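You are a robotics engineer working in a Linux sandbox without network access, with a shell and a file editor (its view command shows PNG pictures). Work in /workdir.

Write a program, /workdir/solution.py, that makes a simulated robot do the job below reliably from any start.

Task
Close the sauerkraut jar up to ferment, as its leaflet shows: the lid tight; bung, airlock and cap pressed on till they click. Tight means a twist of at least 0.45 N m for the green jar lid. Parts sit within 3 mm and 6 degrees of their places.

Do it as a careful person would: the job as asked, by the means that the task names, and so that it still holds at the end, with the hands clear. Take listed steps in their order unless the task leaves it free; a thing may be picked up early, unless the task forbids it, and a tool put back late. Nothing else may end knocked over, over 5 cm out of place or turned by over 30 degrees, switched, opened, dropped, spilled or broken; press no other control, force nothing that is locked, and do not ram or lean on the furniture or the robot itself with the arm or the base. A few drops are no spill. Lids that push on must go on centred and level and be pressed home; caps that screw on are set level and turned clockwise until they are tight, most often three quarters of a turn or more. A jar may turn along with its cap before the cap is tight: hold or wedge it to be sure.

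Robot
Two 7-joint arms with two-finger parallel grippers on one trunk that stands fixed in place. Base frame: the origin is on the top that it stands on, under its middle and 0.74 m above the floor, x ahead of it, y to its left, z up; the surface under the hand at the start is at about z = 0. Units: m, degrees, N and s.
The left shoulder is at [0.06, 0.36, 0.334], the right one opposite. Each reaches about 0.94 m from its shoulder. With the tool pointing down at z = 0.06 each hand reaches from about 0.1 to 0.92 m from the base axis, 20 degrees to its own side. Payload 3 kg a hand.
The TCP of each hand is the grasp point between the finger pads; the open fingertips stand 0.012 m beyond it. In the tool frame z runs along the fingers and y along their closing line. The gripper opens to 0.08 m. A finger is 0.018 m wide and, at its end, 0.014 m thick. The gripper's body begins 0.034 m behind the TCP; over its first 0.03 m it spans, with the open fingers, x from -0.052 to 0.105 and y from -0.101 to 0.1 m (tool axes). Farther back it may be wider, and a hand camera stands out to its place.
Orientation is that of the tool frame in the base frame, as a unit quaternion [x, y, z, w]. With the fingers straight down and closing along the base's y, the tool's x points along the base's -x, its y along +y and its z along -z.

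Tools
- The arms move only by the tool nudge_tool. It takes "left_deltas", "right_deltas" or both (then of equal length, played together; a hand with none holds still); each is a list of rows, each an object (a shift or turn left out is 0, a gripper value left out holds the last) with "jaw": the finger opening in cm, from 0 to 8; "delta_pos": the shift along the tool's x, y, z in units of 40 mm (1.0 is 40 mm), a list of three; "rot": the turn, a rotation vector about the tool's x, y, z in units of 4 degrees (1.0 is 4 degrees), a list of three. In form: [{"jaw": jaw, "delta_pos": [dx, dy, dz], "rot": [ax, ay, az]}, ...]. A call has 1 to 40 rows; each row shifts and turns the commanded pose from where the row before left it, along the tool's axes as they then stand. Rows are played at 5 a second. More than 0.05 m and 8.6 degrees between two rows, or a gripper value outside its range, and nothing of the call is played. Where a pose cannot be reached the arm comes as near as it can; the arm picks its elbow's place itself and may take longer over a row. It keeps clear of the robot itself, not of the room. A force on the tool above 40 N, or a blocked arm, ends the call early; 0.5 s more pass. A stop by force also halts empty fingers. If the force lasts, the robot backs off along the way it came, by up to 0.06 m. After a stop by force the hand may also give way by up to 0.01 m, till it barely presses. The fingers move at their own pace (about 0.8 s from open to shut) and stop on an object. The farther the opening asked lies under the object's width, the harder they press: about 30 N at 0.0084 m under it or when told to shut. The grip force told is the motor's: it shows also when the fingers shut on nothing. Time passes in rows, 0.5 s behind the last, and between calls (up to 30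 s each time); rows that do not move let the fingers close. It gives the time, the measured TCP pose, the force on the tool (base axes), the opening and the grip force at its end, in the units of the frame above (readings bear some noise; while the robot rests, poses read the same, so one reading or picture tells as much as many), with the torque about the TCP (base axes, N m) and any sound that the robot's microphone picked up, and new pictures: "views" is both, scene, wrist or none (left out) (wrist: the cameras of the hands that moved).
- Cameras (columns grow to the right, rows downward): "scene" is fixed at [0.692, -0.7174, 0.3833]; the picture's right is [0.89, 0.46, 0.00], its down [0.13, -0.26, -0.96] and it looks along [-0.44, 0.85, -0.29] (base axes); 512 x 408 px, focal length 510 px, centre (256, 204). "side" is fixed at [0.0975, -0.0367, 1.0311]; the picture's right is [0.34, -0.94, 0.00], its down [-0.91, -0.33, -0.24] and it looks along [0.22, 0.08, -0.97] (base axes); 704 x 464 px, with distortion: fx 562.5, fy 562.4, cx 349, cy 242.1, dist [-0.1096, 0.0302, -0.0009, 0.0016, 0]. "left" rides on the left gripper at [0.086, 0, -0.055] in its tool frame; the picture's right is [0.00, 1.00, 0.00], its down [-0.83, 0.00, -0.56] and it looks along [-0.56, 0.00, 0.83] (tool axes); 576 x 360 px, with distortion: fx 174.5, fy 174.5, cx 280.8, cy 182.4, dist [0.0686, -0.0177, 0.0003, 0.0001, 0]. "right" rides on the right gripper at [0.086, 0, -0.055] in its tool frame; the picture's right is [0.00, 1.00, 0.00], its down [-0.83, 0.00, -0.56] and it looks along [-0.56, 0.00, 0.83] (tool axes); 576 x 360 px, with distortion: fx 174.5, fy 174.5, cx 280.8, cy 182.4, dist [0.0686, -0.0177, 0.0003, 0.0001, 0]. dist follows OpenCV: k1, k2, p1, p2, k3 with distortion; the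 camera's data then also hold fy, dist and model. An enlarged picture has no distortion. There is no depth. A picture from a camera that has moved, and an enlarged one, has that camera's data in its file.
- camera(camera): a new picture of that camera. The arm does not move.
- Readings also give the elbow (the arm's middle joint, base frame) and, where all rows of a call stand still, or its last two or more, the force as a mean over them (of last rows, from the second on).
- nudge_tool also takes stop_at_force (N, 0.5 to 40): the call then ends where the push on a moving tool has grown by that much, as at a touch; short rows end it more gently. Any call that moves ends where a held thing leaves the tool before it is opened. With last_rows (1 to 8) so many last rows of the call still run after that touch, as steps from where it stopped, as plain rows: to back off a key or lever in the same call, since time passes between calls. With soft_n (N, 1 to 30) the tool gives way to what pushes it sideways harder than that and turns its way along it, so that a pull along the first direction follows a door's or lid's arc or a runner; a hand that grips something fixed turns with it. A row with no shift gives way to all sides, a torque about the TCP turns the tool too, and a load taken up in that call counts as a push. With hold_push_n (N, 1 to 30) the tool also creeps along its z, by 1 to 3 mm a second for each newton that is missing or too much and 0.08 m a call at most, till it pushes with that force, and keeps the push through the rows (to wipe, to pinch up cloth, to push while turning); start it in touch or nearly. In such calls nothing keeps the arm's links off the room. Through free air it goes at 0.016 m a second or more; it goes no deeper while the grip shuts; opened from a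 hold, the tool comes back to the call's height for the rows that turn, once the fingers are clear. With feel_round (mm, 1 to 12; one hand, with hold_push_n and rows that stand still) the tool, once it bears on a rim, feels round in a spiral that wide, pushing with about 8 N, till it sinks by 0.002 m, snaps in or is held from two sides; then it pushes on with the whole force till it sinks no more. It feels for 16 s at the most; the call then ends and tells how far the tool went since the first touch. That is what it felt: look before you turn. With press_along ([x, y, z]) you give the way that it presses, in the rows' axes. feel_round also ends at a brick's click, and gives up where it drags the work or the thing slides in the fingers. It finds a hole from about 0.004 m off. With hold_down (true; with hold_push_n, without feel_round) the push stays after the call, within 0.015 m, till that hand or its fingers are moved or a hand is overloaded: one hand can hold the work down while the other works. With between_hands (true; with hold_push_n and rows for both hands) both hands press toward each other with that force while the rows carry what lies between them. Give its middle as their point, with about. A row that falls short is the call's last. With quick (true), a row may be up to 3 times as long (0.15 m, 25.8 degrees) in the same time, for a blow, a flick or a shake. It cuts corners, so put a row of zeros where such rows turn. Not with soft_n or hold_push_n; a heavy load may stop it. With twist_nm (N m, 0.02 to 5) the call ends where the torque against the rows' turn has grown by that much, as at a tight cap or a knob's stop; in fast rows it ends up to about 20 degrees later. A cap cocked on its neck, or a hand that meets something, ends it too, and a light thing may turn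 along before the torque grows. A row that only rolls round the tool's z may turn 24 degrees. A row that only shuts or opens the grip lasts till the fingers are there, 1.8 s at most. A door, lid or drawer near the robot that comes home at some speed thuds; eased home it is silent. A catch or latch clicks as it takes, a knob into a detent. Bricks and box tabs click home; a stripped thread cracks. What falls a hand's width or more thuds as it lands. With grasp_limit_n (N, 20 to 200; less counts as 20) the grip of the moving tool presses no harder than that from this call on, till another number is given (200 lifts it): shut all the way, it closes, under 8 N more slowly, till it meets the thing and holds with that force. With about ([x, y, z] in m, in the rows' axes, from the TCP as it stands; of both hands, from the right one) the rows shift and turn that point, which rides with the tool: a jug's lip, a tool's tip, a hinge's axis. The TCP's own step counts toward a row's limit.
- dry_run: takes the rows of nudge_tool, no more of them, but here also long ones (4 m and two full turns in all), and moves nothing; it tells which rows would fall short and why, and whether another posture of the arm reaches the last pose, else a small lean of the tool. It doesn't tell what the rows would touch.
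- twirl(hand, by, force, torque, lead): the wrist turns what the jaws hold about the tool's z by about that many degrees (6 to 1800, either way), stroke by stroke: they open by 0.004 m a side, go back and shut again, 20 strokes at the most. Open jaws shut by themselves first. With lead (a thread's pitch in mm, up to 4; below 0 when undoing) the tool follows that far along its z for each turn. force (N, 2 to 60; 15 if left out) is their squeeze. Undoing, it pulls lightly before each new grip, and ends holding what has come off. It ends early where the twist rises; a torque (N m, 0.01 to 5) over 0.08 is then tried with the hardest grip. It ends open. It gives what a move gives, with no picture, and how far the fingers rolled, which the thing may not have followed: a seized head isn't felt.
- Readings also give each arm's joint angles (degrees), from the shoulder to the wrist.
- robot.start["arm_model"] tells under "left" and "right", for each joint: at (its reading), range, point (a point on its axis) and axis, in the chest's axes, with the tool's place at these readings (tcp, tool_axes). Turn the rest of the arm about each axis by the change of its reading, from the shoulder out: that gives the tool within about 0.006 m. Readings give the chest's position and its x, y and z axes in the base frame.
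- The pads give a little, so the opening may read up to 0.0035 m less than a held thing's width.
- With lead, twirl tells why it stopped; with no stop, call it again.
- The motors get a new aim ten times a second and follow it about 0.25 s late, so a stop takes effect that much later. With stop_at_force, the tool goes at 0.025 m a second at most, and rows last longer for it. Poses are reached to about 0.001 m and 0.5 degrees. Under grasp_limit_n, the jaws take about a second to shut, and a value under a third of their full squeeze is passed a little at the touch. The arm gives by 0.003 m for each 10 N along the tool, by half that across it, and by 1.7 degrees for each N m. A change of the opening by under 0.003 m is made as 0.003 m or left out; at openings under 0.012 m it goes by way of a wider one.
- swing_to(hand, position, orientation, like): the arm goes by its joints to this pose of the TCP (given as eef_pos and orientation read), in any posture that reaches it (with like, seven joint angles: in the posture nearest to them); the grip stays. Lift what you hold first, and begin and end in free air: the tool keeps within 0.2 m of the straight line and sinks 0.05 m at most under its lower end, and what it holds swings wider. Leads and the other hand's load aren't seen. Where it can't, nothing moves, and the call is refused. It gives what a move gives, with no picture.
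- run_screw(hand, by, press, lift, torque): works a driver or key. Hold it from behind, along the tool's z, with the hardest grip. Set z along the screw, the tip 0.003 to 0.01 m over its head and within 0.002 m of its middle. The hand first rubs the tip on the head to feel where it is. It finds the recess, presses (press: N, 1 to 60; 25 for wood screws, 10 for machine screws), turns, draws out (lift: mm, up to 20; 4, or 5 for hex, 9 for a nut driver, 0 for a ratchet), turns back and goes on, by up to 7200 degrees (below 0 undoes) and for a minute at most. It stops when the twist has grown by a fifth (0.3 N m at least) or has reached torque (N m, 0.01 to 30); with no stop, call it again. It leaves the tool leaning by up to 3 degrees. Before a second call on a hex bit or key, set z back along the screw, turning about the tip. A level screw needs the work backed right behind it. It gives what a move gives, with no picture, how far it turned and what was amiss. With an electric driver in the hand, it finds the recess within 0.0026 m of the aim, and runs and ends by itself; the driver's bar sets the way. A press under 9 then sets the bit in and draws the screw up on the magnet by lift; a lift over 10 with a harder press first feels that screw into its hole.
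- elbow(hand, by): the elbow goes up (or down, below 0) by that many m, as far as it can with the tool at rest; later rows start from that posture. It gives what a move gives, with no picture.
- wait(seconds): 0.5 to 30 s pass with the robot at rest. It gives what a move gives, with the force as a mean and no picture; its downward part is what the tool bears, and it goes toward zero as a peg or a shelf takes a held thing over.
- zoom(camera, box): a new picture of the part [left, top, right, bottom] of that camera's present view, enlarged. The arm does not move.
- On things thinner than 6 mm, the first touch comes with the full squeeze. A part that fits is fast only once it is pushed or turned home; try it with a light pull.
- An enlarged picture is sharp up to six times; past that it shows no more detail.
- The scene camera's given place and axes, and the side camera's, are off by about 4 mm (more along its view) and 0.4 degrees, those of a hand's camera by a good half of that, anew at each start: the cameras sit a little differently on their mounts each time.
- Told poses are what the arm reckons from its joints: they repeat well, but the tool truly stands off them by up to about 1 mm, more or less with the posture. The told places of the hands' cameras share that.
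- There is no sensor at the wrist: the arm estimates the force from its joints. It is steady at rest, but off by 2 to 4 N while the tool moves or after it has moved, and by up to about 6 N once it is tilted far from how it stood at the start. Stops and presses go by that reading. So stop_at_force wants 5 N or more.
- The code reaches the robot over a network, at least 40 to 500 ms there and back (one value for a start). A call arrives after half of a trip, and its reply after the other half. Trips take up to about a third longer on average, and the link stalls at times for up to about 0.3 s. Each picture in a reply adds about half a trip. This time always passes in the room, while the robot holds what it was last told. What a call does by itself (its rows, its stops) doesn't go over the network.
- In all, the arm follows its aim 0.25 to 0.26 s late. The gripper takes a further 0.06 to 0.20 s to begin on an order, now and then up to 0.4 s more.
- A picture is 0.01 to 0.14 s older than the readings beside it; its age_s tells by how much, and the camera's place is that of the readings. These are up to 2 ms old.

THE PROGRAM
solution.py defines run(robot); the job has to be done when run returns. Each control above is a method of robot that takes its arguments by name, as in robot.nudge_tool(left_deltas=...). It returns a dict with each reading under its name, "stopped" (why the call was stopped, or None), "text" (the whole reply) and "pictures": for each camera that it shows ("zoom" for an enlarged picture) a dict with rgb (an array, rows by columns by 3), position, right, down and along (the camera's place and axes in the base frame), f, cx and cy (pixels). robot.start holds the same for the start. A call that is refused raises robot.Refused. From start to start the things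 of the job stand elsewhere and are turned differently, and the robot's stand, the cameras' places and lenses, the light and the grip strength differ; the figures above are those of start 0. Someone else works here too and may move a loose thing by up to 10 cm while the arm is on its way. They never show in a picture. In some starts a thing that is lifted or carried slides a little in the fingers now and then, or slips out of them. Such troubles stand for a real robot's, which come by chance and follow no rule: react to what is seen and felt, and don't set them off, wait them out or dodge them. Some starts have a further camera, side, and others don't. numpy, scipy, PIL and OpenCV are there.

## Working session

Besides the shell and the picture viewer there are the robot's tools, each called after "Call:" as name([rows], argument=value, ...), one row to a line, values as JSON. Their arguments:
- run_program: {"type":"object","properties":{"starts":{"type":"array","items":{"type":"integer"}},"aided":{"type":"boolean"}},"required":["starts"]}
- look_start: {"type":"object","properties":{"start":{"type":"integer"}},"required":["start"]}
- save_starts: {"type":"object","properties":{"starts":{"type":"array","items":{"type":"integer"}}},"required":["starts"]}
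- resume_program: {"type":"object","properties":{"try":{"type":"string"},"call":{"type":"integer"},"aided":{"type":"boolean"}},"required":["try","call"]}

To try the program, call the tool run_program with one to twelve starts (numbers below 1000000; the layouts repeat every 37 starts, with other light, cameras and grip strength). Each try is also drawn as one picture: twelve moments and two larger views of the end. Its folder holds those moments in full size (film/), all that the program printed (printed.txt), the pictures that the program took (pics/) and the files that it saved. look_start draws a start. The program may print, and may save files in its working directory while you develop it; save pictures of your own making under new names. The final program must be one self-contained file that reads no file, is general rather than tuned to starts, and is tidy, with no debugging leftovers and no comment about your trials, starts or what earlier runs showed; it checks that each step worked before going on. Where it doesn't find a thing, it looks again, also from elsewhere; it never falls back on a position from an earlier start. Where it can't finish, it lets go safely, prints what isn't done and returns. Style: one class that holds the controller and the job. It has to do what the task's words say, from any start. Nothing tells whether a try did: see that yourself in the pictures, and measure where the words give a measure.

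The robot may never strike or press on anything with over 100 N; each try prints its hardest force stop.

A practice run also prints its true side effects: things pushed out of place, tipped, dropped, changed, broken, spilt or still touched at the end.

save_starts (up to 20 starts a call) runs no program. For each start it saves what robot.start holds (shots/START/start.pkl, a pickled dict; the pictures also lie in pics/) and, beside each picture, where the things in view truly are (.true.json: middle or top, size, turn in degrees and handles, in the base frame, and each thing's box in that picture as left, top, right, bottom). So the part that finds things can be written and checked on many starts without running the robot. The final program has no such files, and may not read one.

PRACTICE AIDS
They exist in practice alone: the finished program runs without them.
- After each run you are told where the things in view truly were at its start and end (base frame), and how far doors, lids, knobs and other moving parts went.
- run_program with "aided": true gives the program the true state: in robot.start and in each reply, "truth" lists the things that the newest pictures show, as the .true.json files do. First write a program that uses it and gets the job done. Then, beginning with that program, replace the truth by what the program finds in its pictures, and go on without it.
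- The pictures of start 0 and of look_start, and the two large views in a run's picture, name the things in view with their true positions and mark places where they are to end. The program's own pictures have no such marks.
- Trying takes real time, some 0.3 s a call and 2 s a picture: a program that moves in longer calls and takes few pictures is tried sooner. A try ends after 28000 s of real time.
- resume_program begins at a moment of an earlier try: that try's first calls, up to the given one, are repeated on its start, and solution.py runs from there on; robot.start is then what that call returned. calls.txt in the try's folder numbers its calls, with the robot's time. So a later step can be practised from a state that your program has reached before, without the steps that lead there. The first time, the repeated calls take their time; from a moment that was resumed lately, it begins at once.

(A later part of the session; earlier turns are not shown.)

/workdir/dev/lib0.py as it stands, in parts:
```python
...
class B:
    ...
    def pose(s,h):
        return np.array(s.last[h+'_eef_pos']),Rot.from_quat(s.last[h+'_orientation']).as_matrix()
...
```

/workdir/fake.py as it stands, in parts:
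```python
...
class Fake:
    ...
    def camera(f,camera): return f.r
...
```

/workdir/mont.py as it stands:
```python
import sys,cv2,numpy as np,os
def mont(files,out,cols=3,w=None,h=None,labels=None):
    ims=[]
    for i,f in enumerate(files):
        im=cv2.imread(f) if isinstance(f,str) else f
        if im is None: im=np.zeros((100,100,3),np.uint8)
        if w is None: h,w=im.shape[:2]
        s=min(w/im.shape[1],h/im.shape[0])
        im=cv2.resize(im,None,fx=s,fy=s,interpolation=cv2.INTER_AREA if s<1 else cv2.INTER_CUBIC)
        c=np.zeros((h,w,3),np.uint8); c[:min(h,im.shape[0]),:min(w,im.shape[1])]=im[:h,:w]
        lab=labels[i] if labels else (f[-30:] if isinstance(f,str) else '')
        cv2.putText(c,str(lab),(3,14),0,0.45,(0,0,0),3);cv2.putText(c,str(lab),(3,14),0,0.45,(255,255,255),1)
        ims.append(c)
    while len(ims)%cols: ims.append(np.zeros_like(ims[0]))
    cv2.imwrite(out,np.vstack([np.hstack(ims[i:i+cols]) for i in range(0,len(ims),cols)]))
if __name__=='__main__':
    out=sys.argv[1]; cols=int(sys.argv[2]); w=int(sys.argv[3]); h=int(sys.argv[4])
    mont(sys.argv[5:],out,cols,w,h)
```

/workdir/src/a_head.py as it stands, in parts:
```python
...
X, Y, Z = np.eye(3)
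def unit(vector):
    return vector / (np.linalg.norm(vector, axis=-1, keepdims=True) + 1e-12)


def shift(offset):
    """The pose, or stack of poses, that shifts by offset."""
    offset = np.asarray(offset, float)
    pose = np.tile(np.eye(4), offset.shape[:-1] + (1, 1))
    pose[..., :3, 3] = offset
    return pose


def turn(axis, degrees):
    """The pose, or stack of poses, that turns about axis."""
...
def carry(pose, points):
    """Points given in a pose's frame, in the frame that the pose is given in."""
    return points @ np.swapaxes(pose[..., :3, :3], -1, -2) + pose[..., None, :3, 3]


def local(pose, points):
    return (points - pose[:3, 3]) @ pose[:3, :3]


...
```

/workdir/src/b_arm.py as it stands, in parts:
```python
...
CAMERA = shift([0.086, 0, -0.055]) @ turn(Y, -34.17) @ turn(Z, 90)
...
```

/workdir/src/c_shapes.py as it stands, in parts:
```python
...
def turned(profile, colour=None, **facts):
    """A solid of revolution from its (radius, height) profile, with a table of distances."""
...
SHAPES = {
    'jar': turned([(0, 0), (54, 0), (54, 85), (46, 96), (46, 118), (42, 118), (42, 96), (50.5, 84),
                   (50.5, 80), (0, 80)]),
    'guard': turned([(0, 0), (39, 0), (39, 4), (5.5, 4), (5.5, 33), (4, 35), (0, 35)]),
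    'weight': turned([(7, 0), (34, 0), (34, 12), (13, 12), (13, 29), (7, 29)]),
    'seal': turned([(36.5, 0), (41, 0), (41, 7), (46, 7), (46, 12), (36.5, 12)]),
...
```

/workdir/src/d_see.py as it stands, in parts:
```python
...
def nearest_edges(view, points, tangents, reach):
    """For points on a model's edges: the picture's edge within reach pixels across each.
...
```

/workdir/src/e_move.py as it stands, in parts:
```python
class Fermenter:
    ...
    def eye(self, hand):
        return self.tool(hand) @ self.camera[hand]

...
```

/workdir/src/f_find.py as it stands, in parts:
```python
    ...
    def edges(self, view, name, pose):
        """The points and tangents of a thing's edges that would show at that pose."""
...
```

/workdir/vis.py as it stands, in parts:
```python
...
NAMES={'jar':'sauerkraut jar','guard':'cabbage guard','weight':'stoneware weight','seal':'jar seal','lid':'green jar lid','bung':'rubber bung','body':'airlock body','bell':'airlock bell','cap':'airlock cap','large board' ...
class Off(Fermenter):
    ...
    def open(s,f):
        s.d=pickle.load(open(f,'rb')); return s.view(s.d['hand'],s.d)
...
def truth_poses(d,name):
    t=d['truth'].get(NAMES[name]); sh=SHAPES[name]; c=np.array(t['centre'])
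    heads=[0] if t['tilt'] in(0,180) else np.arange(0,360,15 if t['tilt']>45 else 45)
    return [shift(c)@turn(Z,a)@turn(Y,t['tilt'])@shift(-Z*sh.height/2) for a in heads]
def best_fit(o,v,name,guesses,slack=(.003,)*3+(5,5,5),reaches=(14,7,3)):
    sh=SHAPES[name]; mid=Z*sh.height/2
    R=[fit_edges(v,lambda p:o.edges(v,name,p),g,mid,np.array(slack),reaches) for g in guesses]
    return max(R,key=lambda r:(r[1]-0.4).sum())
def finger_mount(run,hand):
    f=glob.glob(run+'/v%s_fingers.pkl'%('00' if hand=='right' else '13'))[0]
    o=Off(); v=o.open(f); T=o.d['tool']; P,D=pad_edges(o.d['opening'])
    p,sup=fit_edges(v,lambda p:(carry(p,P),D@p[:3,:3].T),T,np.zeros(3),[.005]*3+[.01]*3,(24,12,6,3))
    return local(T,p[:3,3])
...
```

View /workdir/m.png

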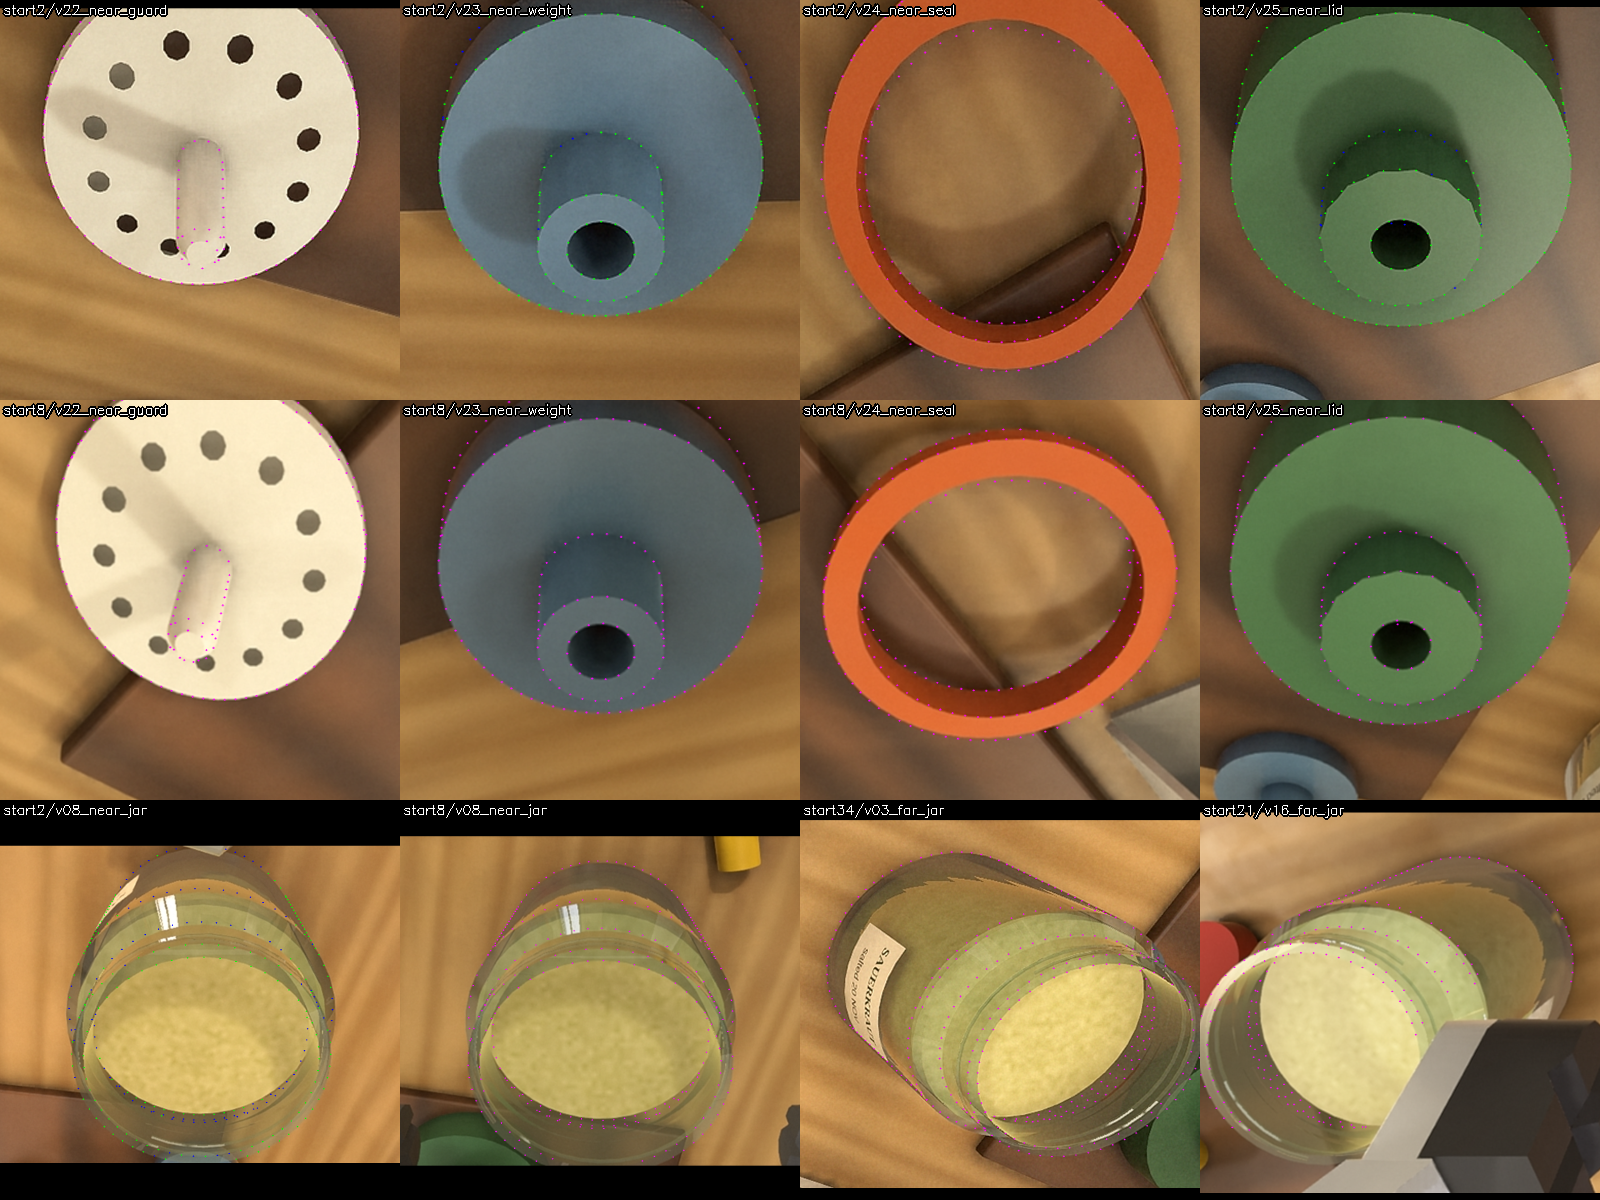

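```bash
cd /workdir && cat > ba.py <<'EOF'
from vis import *
import scipy.sparse as sp
from scipy.sparse.linalg import spsolve
PROF={'jar':[(0, 0), (54, 0), (54, 86), (46, 97), (46, 118), (43, 118), (43, 97), (51, 86),(51, 80), (0, 80)],
 'guard':[(0, 0), (39, 0), (39, 4), (5.5, 4), (5.5, 32), (4, 35), (0, 35)],
 'weight':[(7, 0), (34, 0), (34, 11), (13, 11), (13, 29), (7, 29)],
 'seal':[(38, 0), (41.5, 0), (41.5, 7), (46, 7), (46, 12), (38, 12)],
 'lid':[(47.5, 0), (50.5, 0), (50.5, 22), (23.7, 22), (23.7, 37), (9, 37), (9, 18), (47.5, 18)],
 'bung':[(4.5, 0), (7,0),(8.7, 3), (8.7, 13), (13, 13), (13, 25), (6, 25), (4.5, 22)],
 'body':[(0, 0), (3, 0), (4, 2), (4, 20), (9.5, 20), (18, 25), (18, 75), (16, 75), (16, 26), (0, 26)],
 'bell':[(8, 0), (10.5, 0), (10.5, 35), (0, 35), (0, 33), (8, 33)],
 'cap':[(18.5, 0), (21, 0), (21, 13), (0, 13), (0, 10), (18.5, 10)]}
idx={};prior=[];x0=[]
def var(key,sig):
    if key not in idx: idx[key]=np.arange(len(prior),len(prior)+len(sig)); prior.extend(sig)
    return idx[key]
tie={}
for n,p in PROF.items():
    p=np.array(p,float); tie[n]=np.array([[var((n,k,v),[1e-7 if v==0 else (0.0003 if v==p[:,k].max() else 0.002)])[0] for k,v in enumerate(q)] for q in p]); SHAPES[n]=turned(p)
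views=[];pose={};mount={};off={}
for f in sorted(f for p in sys.argv[1:] for f in glob.glob(p+'/v*_[fn]*r_*.pkl')):
    run=f.rsplit('/',1)[0]; o=Off(); d=pickle.load(open(f,'rb')); h=d['hand']; n=d['tag'].split('_')[1]
    if (run,h) not in mount: mount[run,h]=-(finger_mount(run,h)-[0.0012,0,-0.0012]); var((run,h),[.004]*3+[.004]*3)
    o.camera[h]=shift(mount[run,h])@CAMERA; v=o.open(f); v.rgb=None
    views.append((f,run,h,n,o,v)); var(f,[.0004]*3+[.001]*3); del o.d['rgb']
for f,run,h,n,o,v in views:
    if 'near' in f and (run,n) not in pose:
        t=o.d['truth'][NAMES[n]]; p,_=best_fit(o,v,n,truth_poses(o.d,n)); flat=t['tilt'] in(0,180)
        if flat: p=truth_poses(o.d,n)[0]
        p=shift(np.array(t['centre'])-carry(p,Z[None]*SHAPES[n].height/2)[0])@p
        pose[run,n]=p,np.array(t['centre']); var((run,n),[.0003]*3+[.0005 if flat else .05]*3)
prior=np.array(prior); x=np.zeros(len(prior))
def mv(d,piv): return shift(piv+d[:3])@turn(unit(d[3:]),np.degrees(np.linalg.norm(d[3:])))@shift(-piv)
for it,reach in enumerate((12,10,8,6,6,4,4,3,3,3)):
    for n,p in PROF.items(): SHAPES[n]=turned(np.array(p)+x[tie[n]]*1000)
    H=np.diag(prior**-2.); g=-x/prior**2; stats={}
    for f,run,h,n,o,v in views:
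        if (run,n) not in pose: continue
        T=o.d['tool']; m=x[idx[run,h]]; p0,c=pose[run,n]; P=mv(x[idx[run,n]],c)@p0
        e0=T@mv(m,CAMERA[:3,3])@shift(mount[run,h])@CAMERA; v.eye=mv(x[idx[f]],e0[:3,3])@e0
        pts,tan=o.edges(v,n,P)
        if len(pts)<20: continue
        ways,miss,offs,clear=nearest_edges(v,pts,tan,reach)
        pix=np.linalg.norm(c-v.eye[:3,3])/v.focal
        w=clear/(1+(offs/max(reach/2.5,.8))**2)**2*60/len(pts)/(pix**2+1e-8)
        L=local(P,pts); rz=np.c_[np.hypot(L[:,0],L[:,1]),L[:,2]]; A=SHAPES[n].profile; B=np.roll(A,-1,0)
        t=np.clip(((rz[:,None]-A)*(B-A)).sum(-1)/((B-A)**2).sum(-1),0,1); k=np.linalg.norm(A+t[...,None]*(B-A)-rz[:,None],axis=-1).argmin(1); t=t[np.arange(len(k)),k]
        wl=ways@P[:3,:3]; dr=(wl[:,:2]*unit(L[:,:2])).sum(1); dz=wl[:,2]
        J=np.zeros((len(pts),len(x))); r=np.arange(len(pts))
        for kk,ww in((k,1-t),((k+1)%len(A),t)):
            np.add.at(J,(r,tie[n][kk,0]),ww*dr); np.add.at(J,(r,tie[n][kk,1]),ww*dz)
        J[:,idx[run,n]]=np.c_[ways,np.cross(pts-c,ways)]
        cam=-np.c_[ways,np.cross(pts-v.eye[:3,3],ways)]
        J[:,idx[f]]=cam; J[:,idx[run,h]]=np.c_[cam[:,:3]@T[:3,:3],cam[:,3:]@T[:3,:3]]
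        u=np.flatnonzero(abs(J).sum(0)); Ju=J[:,u]
        H[np.ix_(u,u)]+=Ju.T*w@Ju; g[u]+=Ju.T*w@miss
        stats.setdefault(n,[]).append((np.minimum(clear*2,1)*np.exp(-(offs/2)**2)).mean())
    x+=np.linalg.solve(H,g)
print({n:round(float(np.mean(s)),2) for n,s in stats.items()})
sd=np.sqrt(np.diag(np.linalg.inv(H)))
for n,p in PROF.items():
    print(n,' '.join('(%.2f%s,%.2f%s)'%(a,'?'*(int(s>2e-4)),b,'?'*int(t>2e-4)) for (a,b),(s,t) in zip(np.array(p)+x[tie[n]]*1000,sd[tie[n]])))
M={}
for (run,h),m in mount.items():
    d=x[idx[run,h]]; M[run,h]=mv(d,CAMERA[:3,3])@shift(m)@CAMERA; print(run,h,(m+d[:3])*1000,np.degrees(d[3:]),'vs fingers',d[:3]*1000,'sd',sd[idx[run,h]][:3]*1000)
print('view err rms',np.std([x[idx[f]][:3] for f,*_ in views],0)*1000)
pickle.dump((M,{k:mv(x[idx[k]],c)@p for k,(p,c) in pose.items()}),open('ba.pkl','wb'))
EOF
time python3 ba.py 'runs/014*'
```

```text
{'jar': 0.81, 'bung': 0.81, 'body': 0.73, 'bell': 0.92, 'cap': 0.96, 'guard': 0.87, 'weight': 0.87, 'seal': 0.74, 'lid': 0.91}
jar (-0.00,0.00) (53.92,0.00) (53.92,89.45?) (45.92,98.62?) (45.92,117.71) (41.90,117.71) (41.90,98.62?) (49.58,89.45?) (49.58,79.31?) (-0.00,79.31?)
guard (-0.00,0.00) (39.03,0.00) (39.03,3.82) (5.98,3.82) (5.98,30.86?) (3.45,34.93) (-0.00,34.93)
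weight (6.84,0.00) (34.03,0.00) (34.03,10.88) (13.01,10.88) (13.01,28.05) (6.84,28.05)
seal (37.35,0.00) (42.00,0.00) (42.00,11.85) (45.83,11.85) (45.83,11.88) (37.35,11.88)
lid (47.50?,-0.00) (50.42,-0.00) (50.42,21.76) (23.58,21.76) (23.58,36.83) (8.76,36.83) (8.76,17.98?) (47.50?,17.98?)
bung (4.86,-0.00) (7.15,-0.00) (8.56,2.71) (8.56,12.97) (12.89,12.97) (12.89,24.96) (6.04,24.96) (4.86,22.86)
body (-0.00,-0.00) (1.98?,-0.00) (4.28,0.24?) (4.28,19.95) (11.57?,19.95) (17.89,24.83) (17.89,74.94) (17.76,74.94) (17.76,24.79) (-0.00,24.79)
bell (9.82?,-0.00) (10.48,-0.00) (10.48,34.95) (-0.00,34.95) (-0.00,33.00?) (9.82?,33.00?)
cap (18.50?,-0.00) (20.97,-0.00) (20.97,12.93) (0.00,12.93) (0.00,10.00?) (18.50?,10.00?)
runs/014_start13 right [-3.27 -0.67  2.21] [-0.16 -0.17  0.01] vs fingers [-1.34 -0.71  0.55] sd [0.34 0.37 0.29]
runs/014_start13 left [-0.29 -0.02  3.73] [-0.19 -0.03 -0.06] vs fingers [-0.62 -0.49  0.41] sd [0.33 0.39 0.32]
runs/014_start2 right [-1.64 -1.26  3.1 ] [-0.27 -0.23  0.09] vs fingers [-1.03 -0.94  0.81] sd [0.35 0.34 0.31]
runs/014_start2 left [-5.23 -1.16  2.37] [ 0.07 -0.03 -0.04] vs fingers [-1.16 -0.03  0.68] sd [0.35 0.37 0.31]
runs/014_start21 right [-2.84 -1.13  1.94] [ 0.01 -0.   -0.07] vs fingers [-1.23 -0.11  0.74] sd [0.34 0.35 0.31]
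runs/014_start21 left [ 2.06  1.6  -2.21] [-0.1  -0.02 -0.16] vs fingers [-1.11 -0.7   0.67] sd [0.33 0.4  0.34]
runs/014_start28 right [-2.37 -0.36  1.45] [-0.13  0.22 -0.01] vs fingers [-0.83 -0.43  0.87] sd [0.34 0.35 0.31]
runs/014_start28 left [1.18 0.62 3.66] [-0.16 -0.04 -0.11] vs fingers [-0.21 -0.68  0.19] sd [0.34 0.37 0.32]
runs/014_start34 right [-4.4  -1.03  2.32] [-0.08 -0.03  0.  ] vs fingers [-0.9   0.52  0.56] sd [0.34 0.34 0.32]
runs/014_start34 left [ 1.53  0.2  -2.15] [ 0.19 -0.22 -0.09] vs fingers [-0.53 -0.22  0.83] sd [0.37 0.41 0.34]
runs/014_start8 right [ 2.66 -0.16 -2.82] [ 0.18 -0.23  0.1 ] vs fingers [ 0.04 -0.25  0.8 ] sd [0.37 0.41 0.33]
runs/014_start8 left [-1.4   0.61  1.34] [-0.13 -0.12  0.21] vs fingers [-0.43  0.24  0.81] sd [0.33 0.37 0.32]
view err rms [0.14 0.11 0.09]
real	0m8.767s
user	0m8.541s
sys	0m0.491s
```

```bash
cd /workdir; ls; ls src dev; wc -l src/*; cat src/a_head.py src/b_arm.py src/c_shapes.py
```

```text
ba.pkl
ba.py
dev
fake.py
m.png
m2.png
mont.py
pics
pl.sh
runs
shots
show.py
solution.py
src
start0
t1.py
t2.py
t3.py
t4.py
t5.py
t6.py
t7.py
t8.py
t9.py
vis.py
dev:
collect.py
e1.py
e2.py
e3.py
e4.py
e5.py
e6.py
e7.py
e8.py
kin0.py
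lib0.py

src:
a_head.py
b_arm.py
c_shapes.py
d_see.py
e_move.py
f_find.py
   72 src/a_head.py
   98 src/b_arm.py
   57 src/c_shapes.py
  128 src/d_see.py
  228 src/e_move.py
   34 src/f_find.py
  617 total
"""Closes a sauerkraut jar up to ferment, in the order that its leaflet shows.

The things are found with the hand cameras, by fitting their known shapes to the edges in the
pictures. Grips and arm postures are chosen against a model of all that stands on the table.
Poses are 4 x 4 matrices in the base frame; a part's z axis points up when it is in its place.
Lengths are in metres, except in the tables of shapes (mm); angles are in degrees.
"""
from types import SimpleNamespace

import cv2
import numpy as np
from scipy.sparse.csgraph import dijkstra
from scipy.spatial.distance import cdist
from scipy.spatial.transform import Rotation

X, Y, Z = np.eye(3)


def unit(vector):
    return vector / (np.linalg.norm(vector, axis=-1, keepdims=True) + 1e-12)


def shift(offset):
    """The pose, or stack of poses, that shifts by offset."""
    offset = np.asarray(offset, float)
    pose = np.tile(np.eye(4), offset.shape[:-1] + (1, 1))
    pose[..., :3, 3] = offset
    return pose


def turn(axis, degrees):
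    """The pose, or stack of poses, that turns about axis."""
    vector = np.radians(np.asarray(degrees, float))[..., None] * axis
    pose = shift(np.zeros_like(vector))
    pose[..., :3, :3] = Rotation.from_rotvec(vector.reshape(-1, 3)).as_matrix().reshape(
        vector.shape + (3,))
    return pose


def turn_of(pose):
    """A pose's rotation vector in degrees."""
    return Rotation.from_matrix(pose[..., :3, :3]).as_rotvec(degrees=True)


def angle_between(first, second):
    return np.degrees(np.arccos(np.clip((unit(first) * unit(second)).sum(-1), -1, 1)))


def swivel(first, second):
    """The smallest turn that takes one direction to another."""
    return turn(unit(np.cross(first, second) + 1e-9 * X), angle_between(first, second))


def carry(pose, points):
    """Points given in a pose's frame, in the frame that the pose is given in."""
    return points @ np.swapaxes(pose[..., :3, :3], -1, -2) + pose[..., None, :3, 3]


def local(pose, points):
    return (points - pose[:3, 3]) @ pose[:3, :3]


def grid(*values):
    """All combinations of the values, as one flat array for each."""
    return [column.ravel() for column in np.meshgrid(*values, indexing='ij')]


def beads(start, end, count):
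    """A row of spheres (x, y, z, radius) in mm."""
    return list(np.linspace(start, end, count))


# The arms.
HANDS = ('left', 'right')
OTHER = {'left': 'right', 'right': 'left'}
SHOULDER = {'left': np.array([0.06, 0.36, 0.334]), 'right': np.array([0.06, -0.36, 0.334])}
JOINT_SIGN = {'left': np.array([-1, 1, -1, -1, -1, -1, -1]),
              'right': np.array([1, 1, 1, -1, 1, -1, 1])}
JOINT_ZERO = np.array([0, 0, 0, 0, 0, 180, 0])
JOINT_LOW = np.array([-164, -99, -164, 6, -164, -33, -209])
JOINT_HIGH = np.array([164, 99, 164, 174, 164, 179, 119])
EASY_POSTURE = np.array([0, 0, 0, 130, 0, 55, -45])
PARKED = np.array([-65, -20, 0, 135, 0, 65, -45])
UPPER_ARM, FOREARM, ELBOW_OFFSET, WRIST_OFFSET, TOOL_LENGTH = 0.316, 0.384, 0.0825, 0.088, 0.207
LINKS = [shift(X * across) @ turn(X, twist) @ shift(Z * along) for across, twist, along in (
    (0, 0, 0), (0, -90, 0), (0, 90, UPPER_ARM), (ELBOW_OFFSET, 90, 0),
    (-ELBOW_OFFSET, -90, FOREARM), (0, 90, 0), (WRIST_OFFSET, 90, 0))]
FLANGE = shift(Z * TOOL_LENGTH) @ turn(Z, 180)
POINTING_DOWN = turn(Y, 180)
CAMERA = shift([0.086, 0, -0.055]) @ turn(Y, -34.17) @ turn(Z, 90)

# The robot as spheres (x, y, z, radius). A finger is given from its pad's face.
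FINGER = np.array(
    [(x, y, z, 2) for x in (-7, 0, 7) for y in (2, 12) for z in (10, 3, -4)]
    + [(0, 12, -14, 10), (0, 16, -26, 11)]) / 1000
PALM = np.array(
    beads((0, -84, -56, 25), (0, 84, -56, 25), 9) + beads((0, -74, -86, 35), (0, 74, -86, 35), 6)
    + [(-39, 0, -54, 21), (-39, 0, -70, 21), (93, 0, -66, 25), (70, 0, -78, 15), (50, 0, -87, 15),
       (0, 0, -125, 50), (0, 0, -160, 52), (48, 48, -125, 26), (48, -48, -125, 26)]) / 1000
LIMBS = {link: np.array(spheres) / 1000 for link, spheres in {
    2: beads((0, 0, -190, 70), (0, 0, -70, 70), 3) + [(82, 45, 0, 70), (82, -45, 0, 70)],
    4: beads((0, 0, -300, 72), (0, 0, -210, 72), 2) + beads((0, 65, -150, 50), (0, 75, -70, 45), 2)
    + [(0, 55, 0, 70)],
    5: [(0, 0, 0, 65), (88, 30, 0, 62), (88, -10, 0, 60)]}.items()}
COLUMN = np.array(
    beads((0, 0, -190, 80), (0, 0, -70, 75), 3)
    + [(0, 0, 0, 115), (-10, 0, -290, 100), (-80, 0, -290, 100)]) / 1000
MAST = np.array(
    beads((10, 0, 100, 45), (-150, 0, 860, 45), 16) + beads((-70, 0, 90, 60), (70, 0, 90, 60), 3)
    + [(0, 0, 30, 60)]) / 1000
# Corners of a finger's dark pad, and the boxes of a finger and the palm that hide a camera's view.
PAD = [(9, 8.5, 12), (9, 8.5, -5), (-9, 8.5, -5), (9, 2, 12), (9, 2, -5), (-9, 2, -5)]
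BLINDS = [((-10, 10), (-1.5, 15), (-6, 13)), ((-11.5, 11.5), (7, 28), (-22, -5)),
          ((-11.5, 11.5), (11, 28), (-40, -20)), ((-24, 24), (-50, 100), (-45, -33))]


def arm_frames(hand, joints):
    """The frames of the seven joints and of the tool, for each row of joint angles."""
    frame, frames = shift(SHOULDER[hand]), []
    for link, angle in zip(LINKS, (np.atleast_2d(joints) * JOINT_SIGN[hand] + JOINT_ZERO).T):
        frame = frame @ link @ turn(Z, angle)
        frames.append(frame)
    return np.stack(frames + [frame @ FLANGE], 1)


def arm_postures(hand, tools, last_joint):
    """The four postures that reach each tool pose with the last joint as given; else nan."""
    def dot(first, second):
        return (first * second).sum(-1, keepdims=True)

    q7 = np.radians(last_joint * JOINT_SIGN[hand][6])[..., None]
    x7, y7, z7 = -tools[..., :3, 0], -tools[..., :3, 1], tools[..., :3, 2]
    x6 = np.cos(q7) * x7 - np.sin(q7) * y7
    span = SHOULDER[hand] - tools[..., :3, 3] + TOOL_LENGTH * z7 + WRIST_OFFSET * x6
    upper, fore = np.hypot(UPPER_ARM, ELBOW_OFFSET), np.hypot(FOREARM, ELBOW_OFFSET)
    postures = []
    with np.errstate(invalid='ignore', divide='ignore'):
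        q4 = (np.arccos((upper ** 2 + fore ** 2 - dot(span, span)) / (2 * upper * fore)) - np.pi
              - np.arctan2(ELBOW_OFFSET, UPPER_ARM) - np.arctan2(ELBOW_OFFSET, FOREARM))
        across = ELBOW_OFFSET * (1 - np.cos(q4)) - UPPER_ARM * np.sin(q4)
        along = ELBOW_OFFSET * np.sin(q4) - UPPER_ARM * np.cos(q4) - FOREARM
        a, b = dot(span, x6), -dot(span, z7)
        for wrist in (1, -1):
            q6 = np.arctan2(a, b) + wrist * np.arccos(along / np.hypot(a, b))
            q6 = (q6 + 0.5) % (2 * np.pi) - 0.5
            z5, x5 = np.sin(q6) * x6 - np.cos(q6) * z7, np.cos(q6) * x6 + np.sin(q6) * z7
            x4 = (span - along * z5) / across
            z4 = np.cross(x4, z5)
            q5 = np.arctan2(-dot(x5, z4), dot(x5, x4))
            x3, z3 = np.cos(q4) * x4 - np.sin(q4) * z5, np.sin(q4) * x4 + np.cos(q4) * z5
            for side in (1, -1):
                q1 = np.arctan2(side * z3[..., 1:2], side * z3[..., :1])
                q2 = side * np.arccos(np.clip(z3[..., 2:], -1, 1))
                q3 = np.arctan2(-side * z4[..., 2:], -side * x3[..., 2:])
                postures.append(np.concatenate(np.broadcast_arrays(q1, q2, q3, q4, q5, q6, q7), -1))
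    return (np.degrees(np.stack(postures, -2)) - JOINT_ZERO) * JOINT_SIGN[hand]


def hand_spheres(opening):
    finger = FINGER + [0, opening / 2, 0, 0]
    return np.vstack([finger, finger * [1, -1, 1, 1], PALM])


def arm_spheres(frames):
    """Middles and radii of the spheres that make up an arm, from the upper arm to the palm."""
    links = {**LIMBS, 7: PALM}
    middles = [carry(frames[:, link], spheres[:, :3]) for link, spheres in links.items()]
    return np.concatenate(middles, 1), np.vstack(list(links.values()))[:, 3]


# The things.
CELL, RIM = 0.00025, 0.012


def turned(profile, colour=None, **facts):
    """A solid of revolution from its (radius, height) profile, with a table of distances."""
    profile = np.array(profile) / 1000
    radius, height = profile.max(0)
    mask = np.zeros((int((height + 2 * RIM) / CELL), int((radius + RIM) / CELL)), np.uint8)
    cv2.fillPoly(mask, [np.int32((profile + [0, RIM]) / CELL * 16)], 1, shift=4)
    outside, inside = (cv2.distanceTransform(part, cv2.DIST_L2, 5) for part in (1 - mask, mask))
    return SimpleNamespace(profile=profile, radius=radius, height=height, colour=colour,
                           table=(outside - inside) * CELL, **facts)


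def block(face, planes, colour):
    """A convex body: the corners of the face that shows, and its planes (normal, offset)."""
    planes = np.array(planes, float)
    return SimpleNamespace(face=np.array(face) / 1000, colour=colour, table=None,
                           normals=unit(planes[:, :3]), offsets=planes[:, 3] / 1000)


def board(half):
    return block([(half, half, 9), (-half, half, 9), (-half, -half, 9), (half, -half, 9)],
                 [(*normal, half) for normal in (X, -X, Y, -Y)] + [(*Z, 9)], None)


def distance(shape, points):
    """How far points, given in a shape's frame, lie outside it."""
    if shape.table is None:
        return (points @ shape.normals.T - shape.offsets).max(-1)
    rows, columns = (points[..., 2] + RIM) / CELL, np.hypot(points[..., 0], points[..., 1]) / CELL
    row = np.clip(rows, 0, shape.table.shape[0] - 1)
    column = np.minimum(columns, shape.table.shape[1] - 1)
    near = shape.table[(row + 0.5).astype(int), (column + 0.5).astype(int)]
    return near + np.hypot(rows - row, columns - column) * CELL


SHAPES = {
    'jar': turned([(0, 0), (54, 0), (54, 85), (46, 96), (46, 118), (42, 118), (42, 96), (50.5, 84),
                   (50.5, 80), (0, 80)]),
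    'guard': turned([(0, 0), (39, 0), (39, 4), (5.5, 4), (5.5, 33), (4, 35), (0, 35)]),
    'weight': turned([(7, 0), (34, 0), (34, 12), (13, 12), (13, 29), (7, 29)]),
    'seal': turned([(36.5, 0), (41, 0), (41, 7), (46, 7), (46, 12), (36.5, 12)]),
    'lid': turned([(47.5, 0), (50.5, 0), (50.5, 22), (24, 22), (24, 37), (9, 37), (9, 18), (47.5, 18)]),
    'bung': turned([(4.5, 0), (8.7, 0), (8.7, 13), (13, 13), (13, 25), (6, 25), (4.5, 22)]),
    'body': turned([(0, 0), (3, 0), (4, 2), (4, 20), (12, 20), (18, 25), (18, 75), (16, 75), (16, 26), (0, 26)]),
    'bell': turned([(8, 0), (10.5, 0), (10.5, 35), (0, 35), (0, 33), (8, 33)]),
    'cap': turned([(18.5, 0), (21, 0), (21, 13), (0, 13), (0, 10), (18.5, 10)]),
    'stand': turned([(5, 0), (19, 0), (19, 24), (5, 24)]),
    'large board': board(125),
    'small board': board(80),
    'leaflet': block([(-96, -210, 0), (-96, 210, 0), (90, 210, 265), (90, -210, 265)],
                     [(-265, 0, 186, 79), (*X, 97), (*Y, 210), (*-Y, 210), (*Z, 265)], None),
}
```

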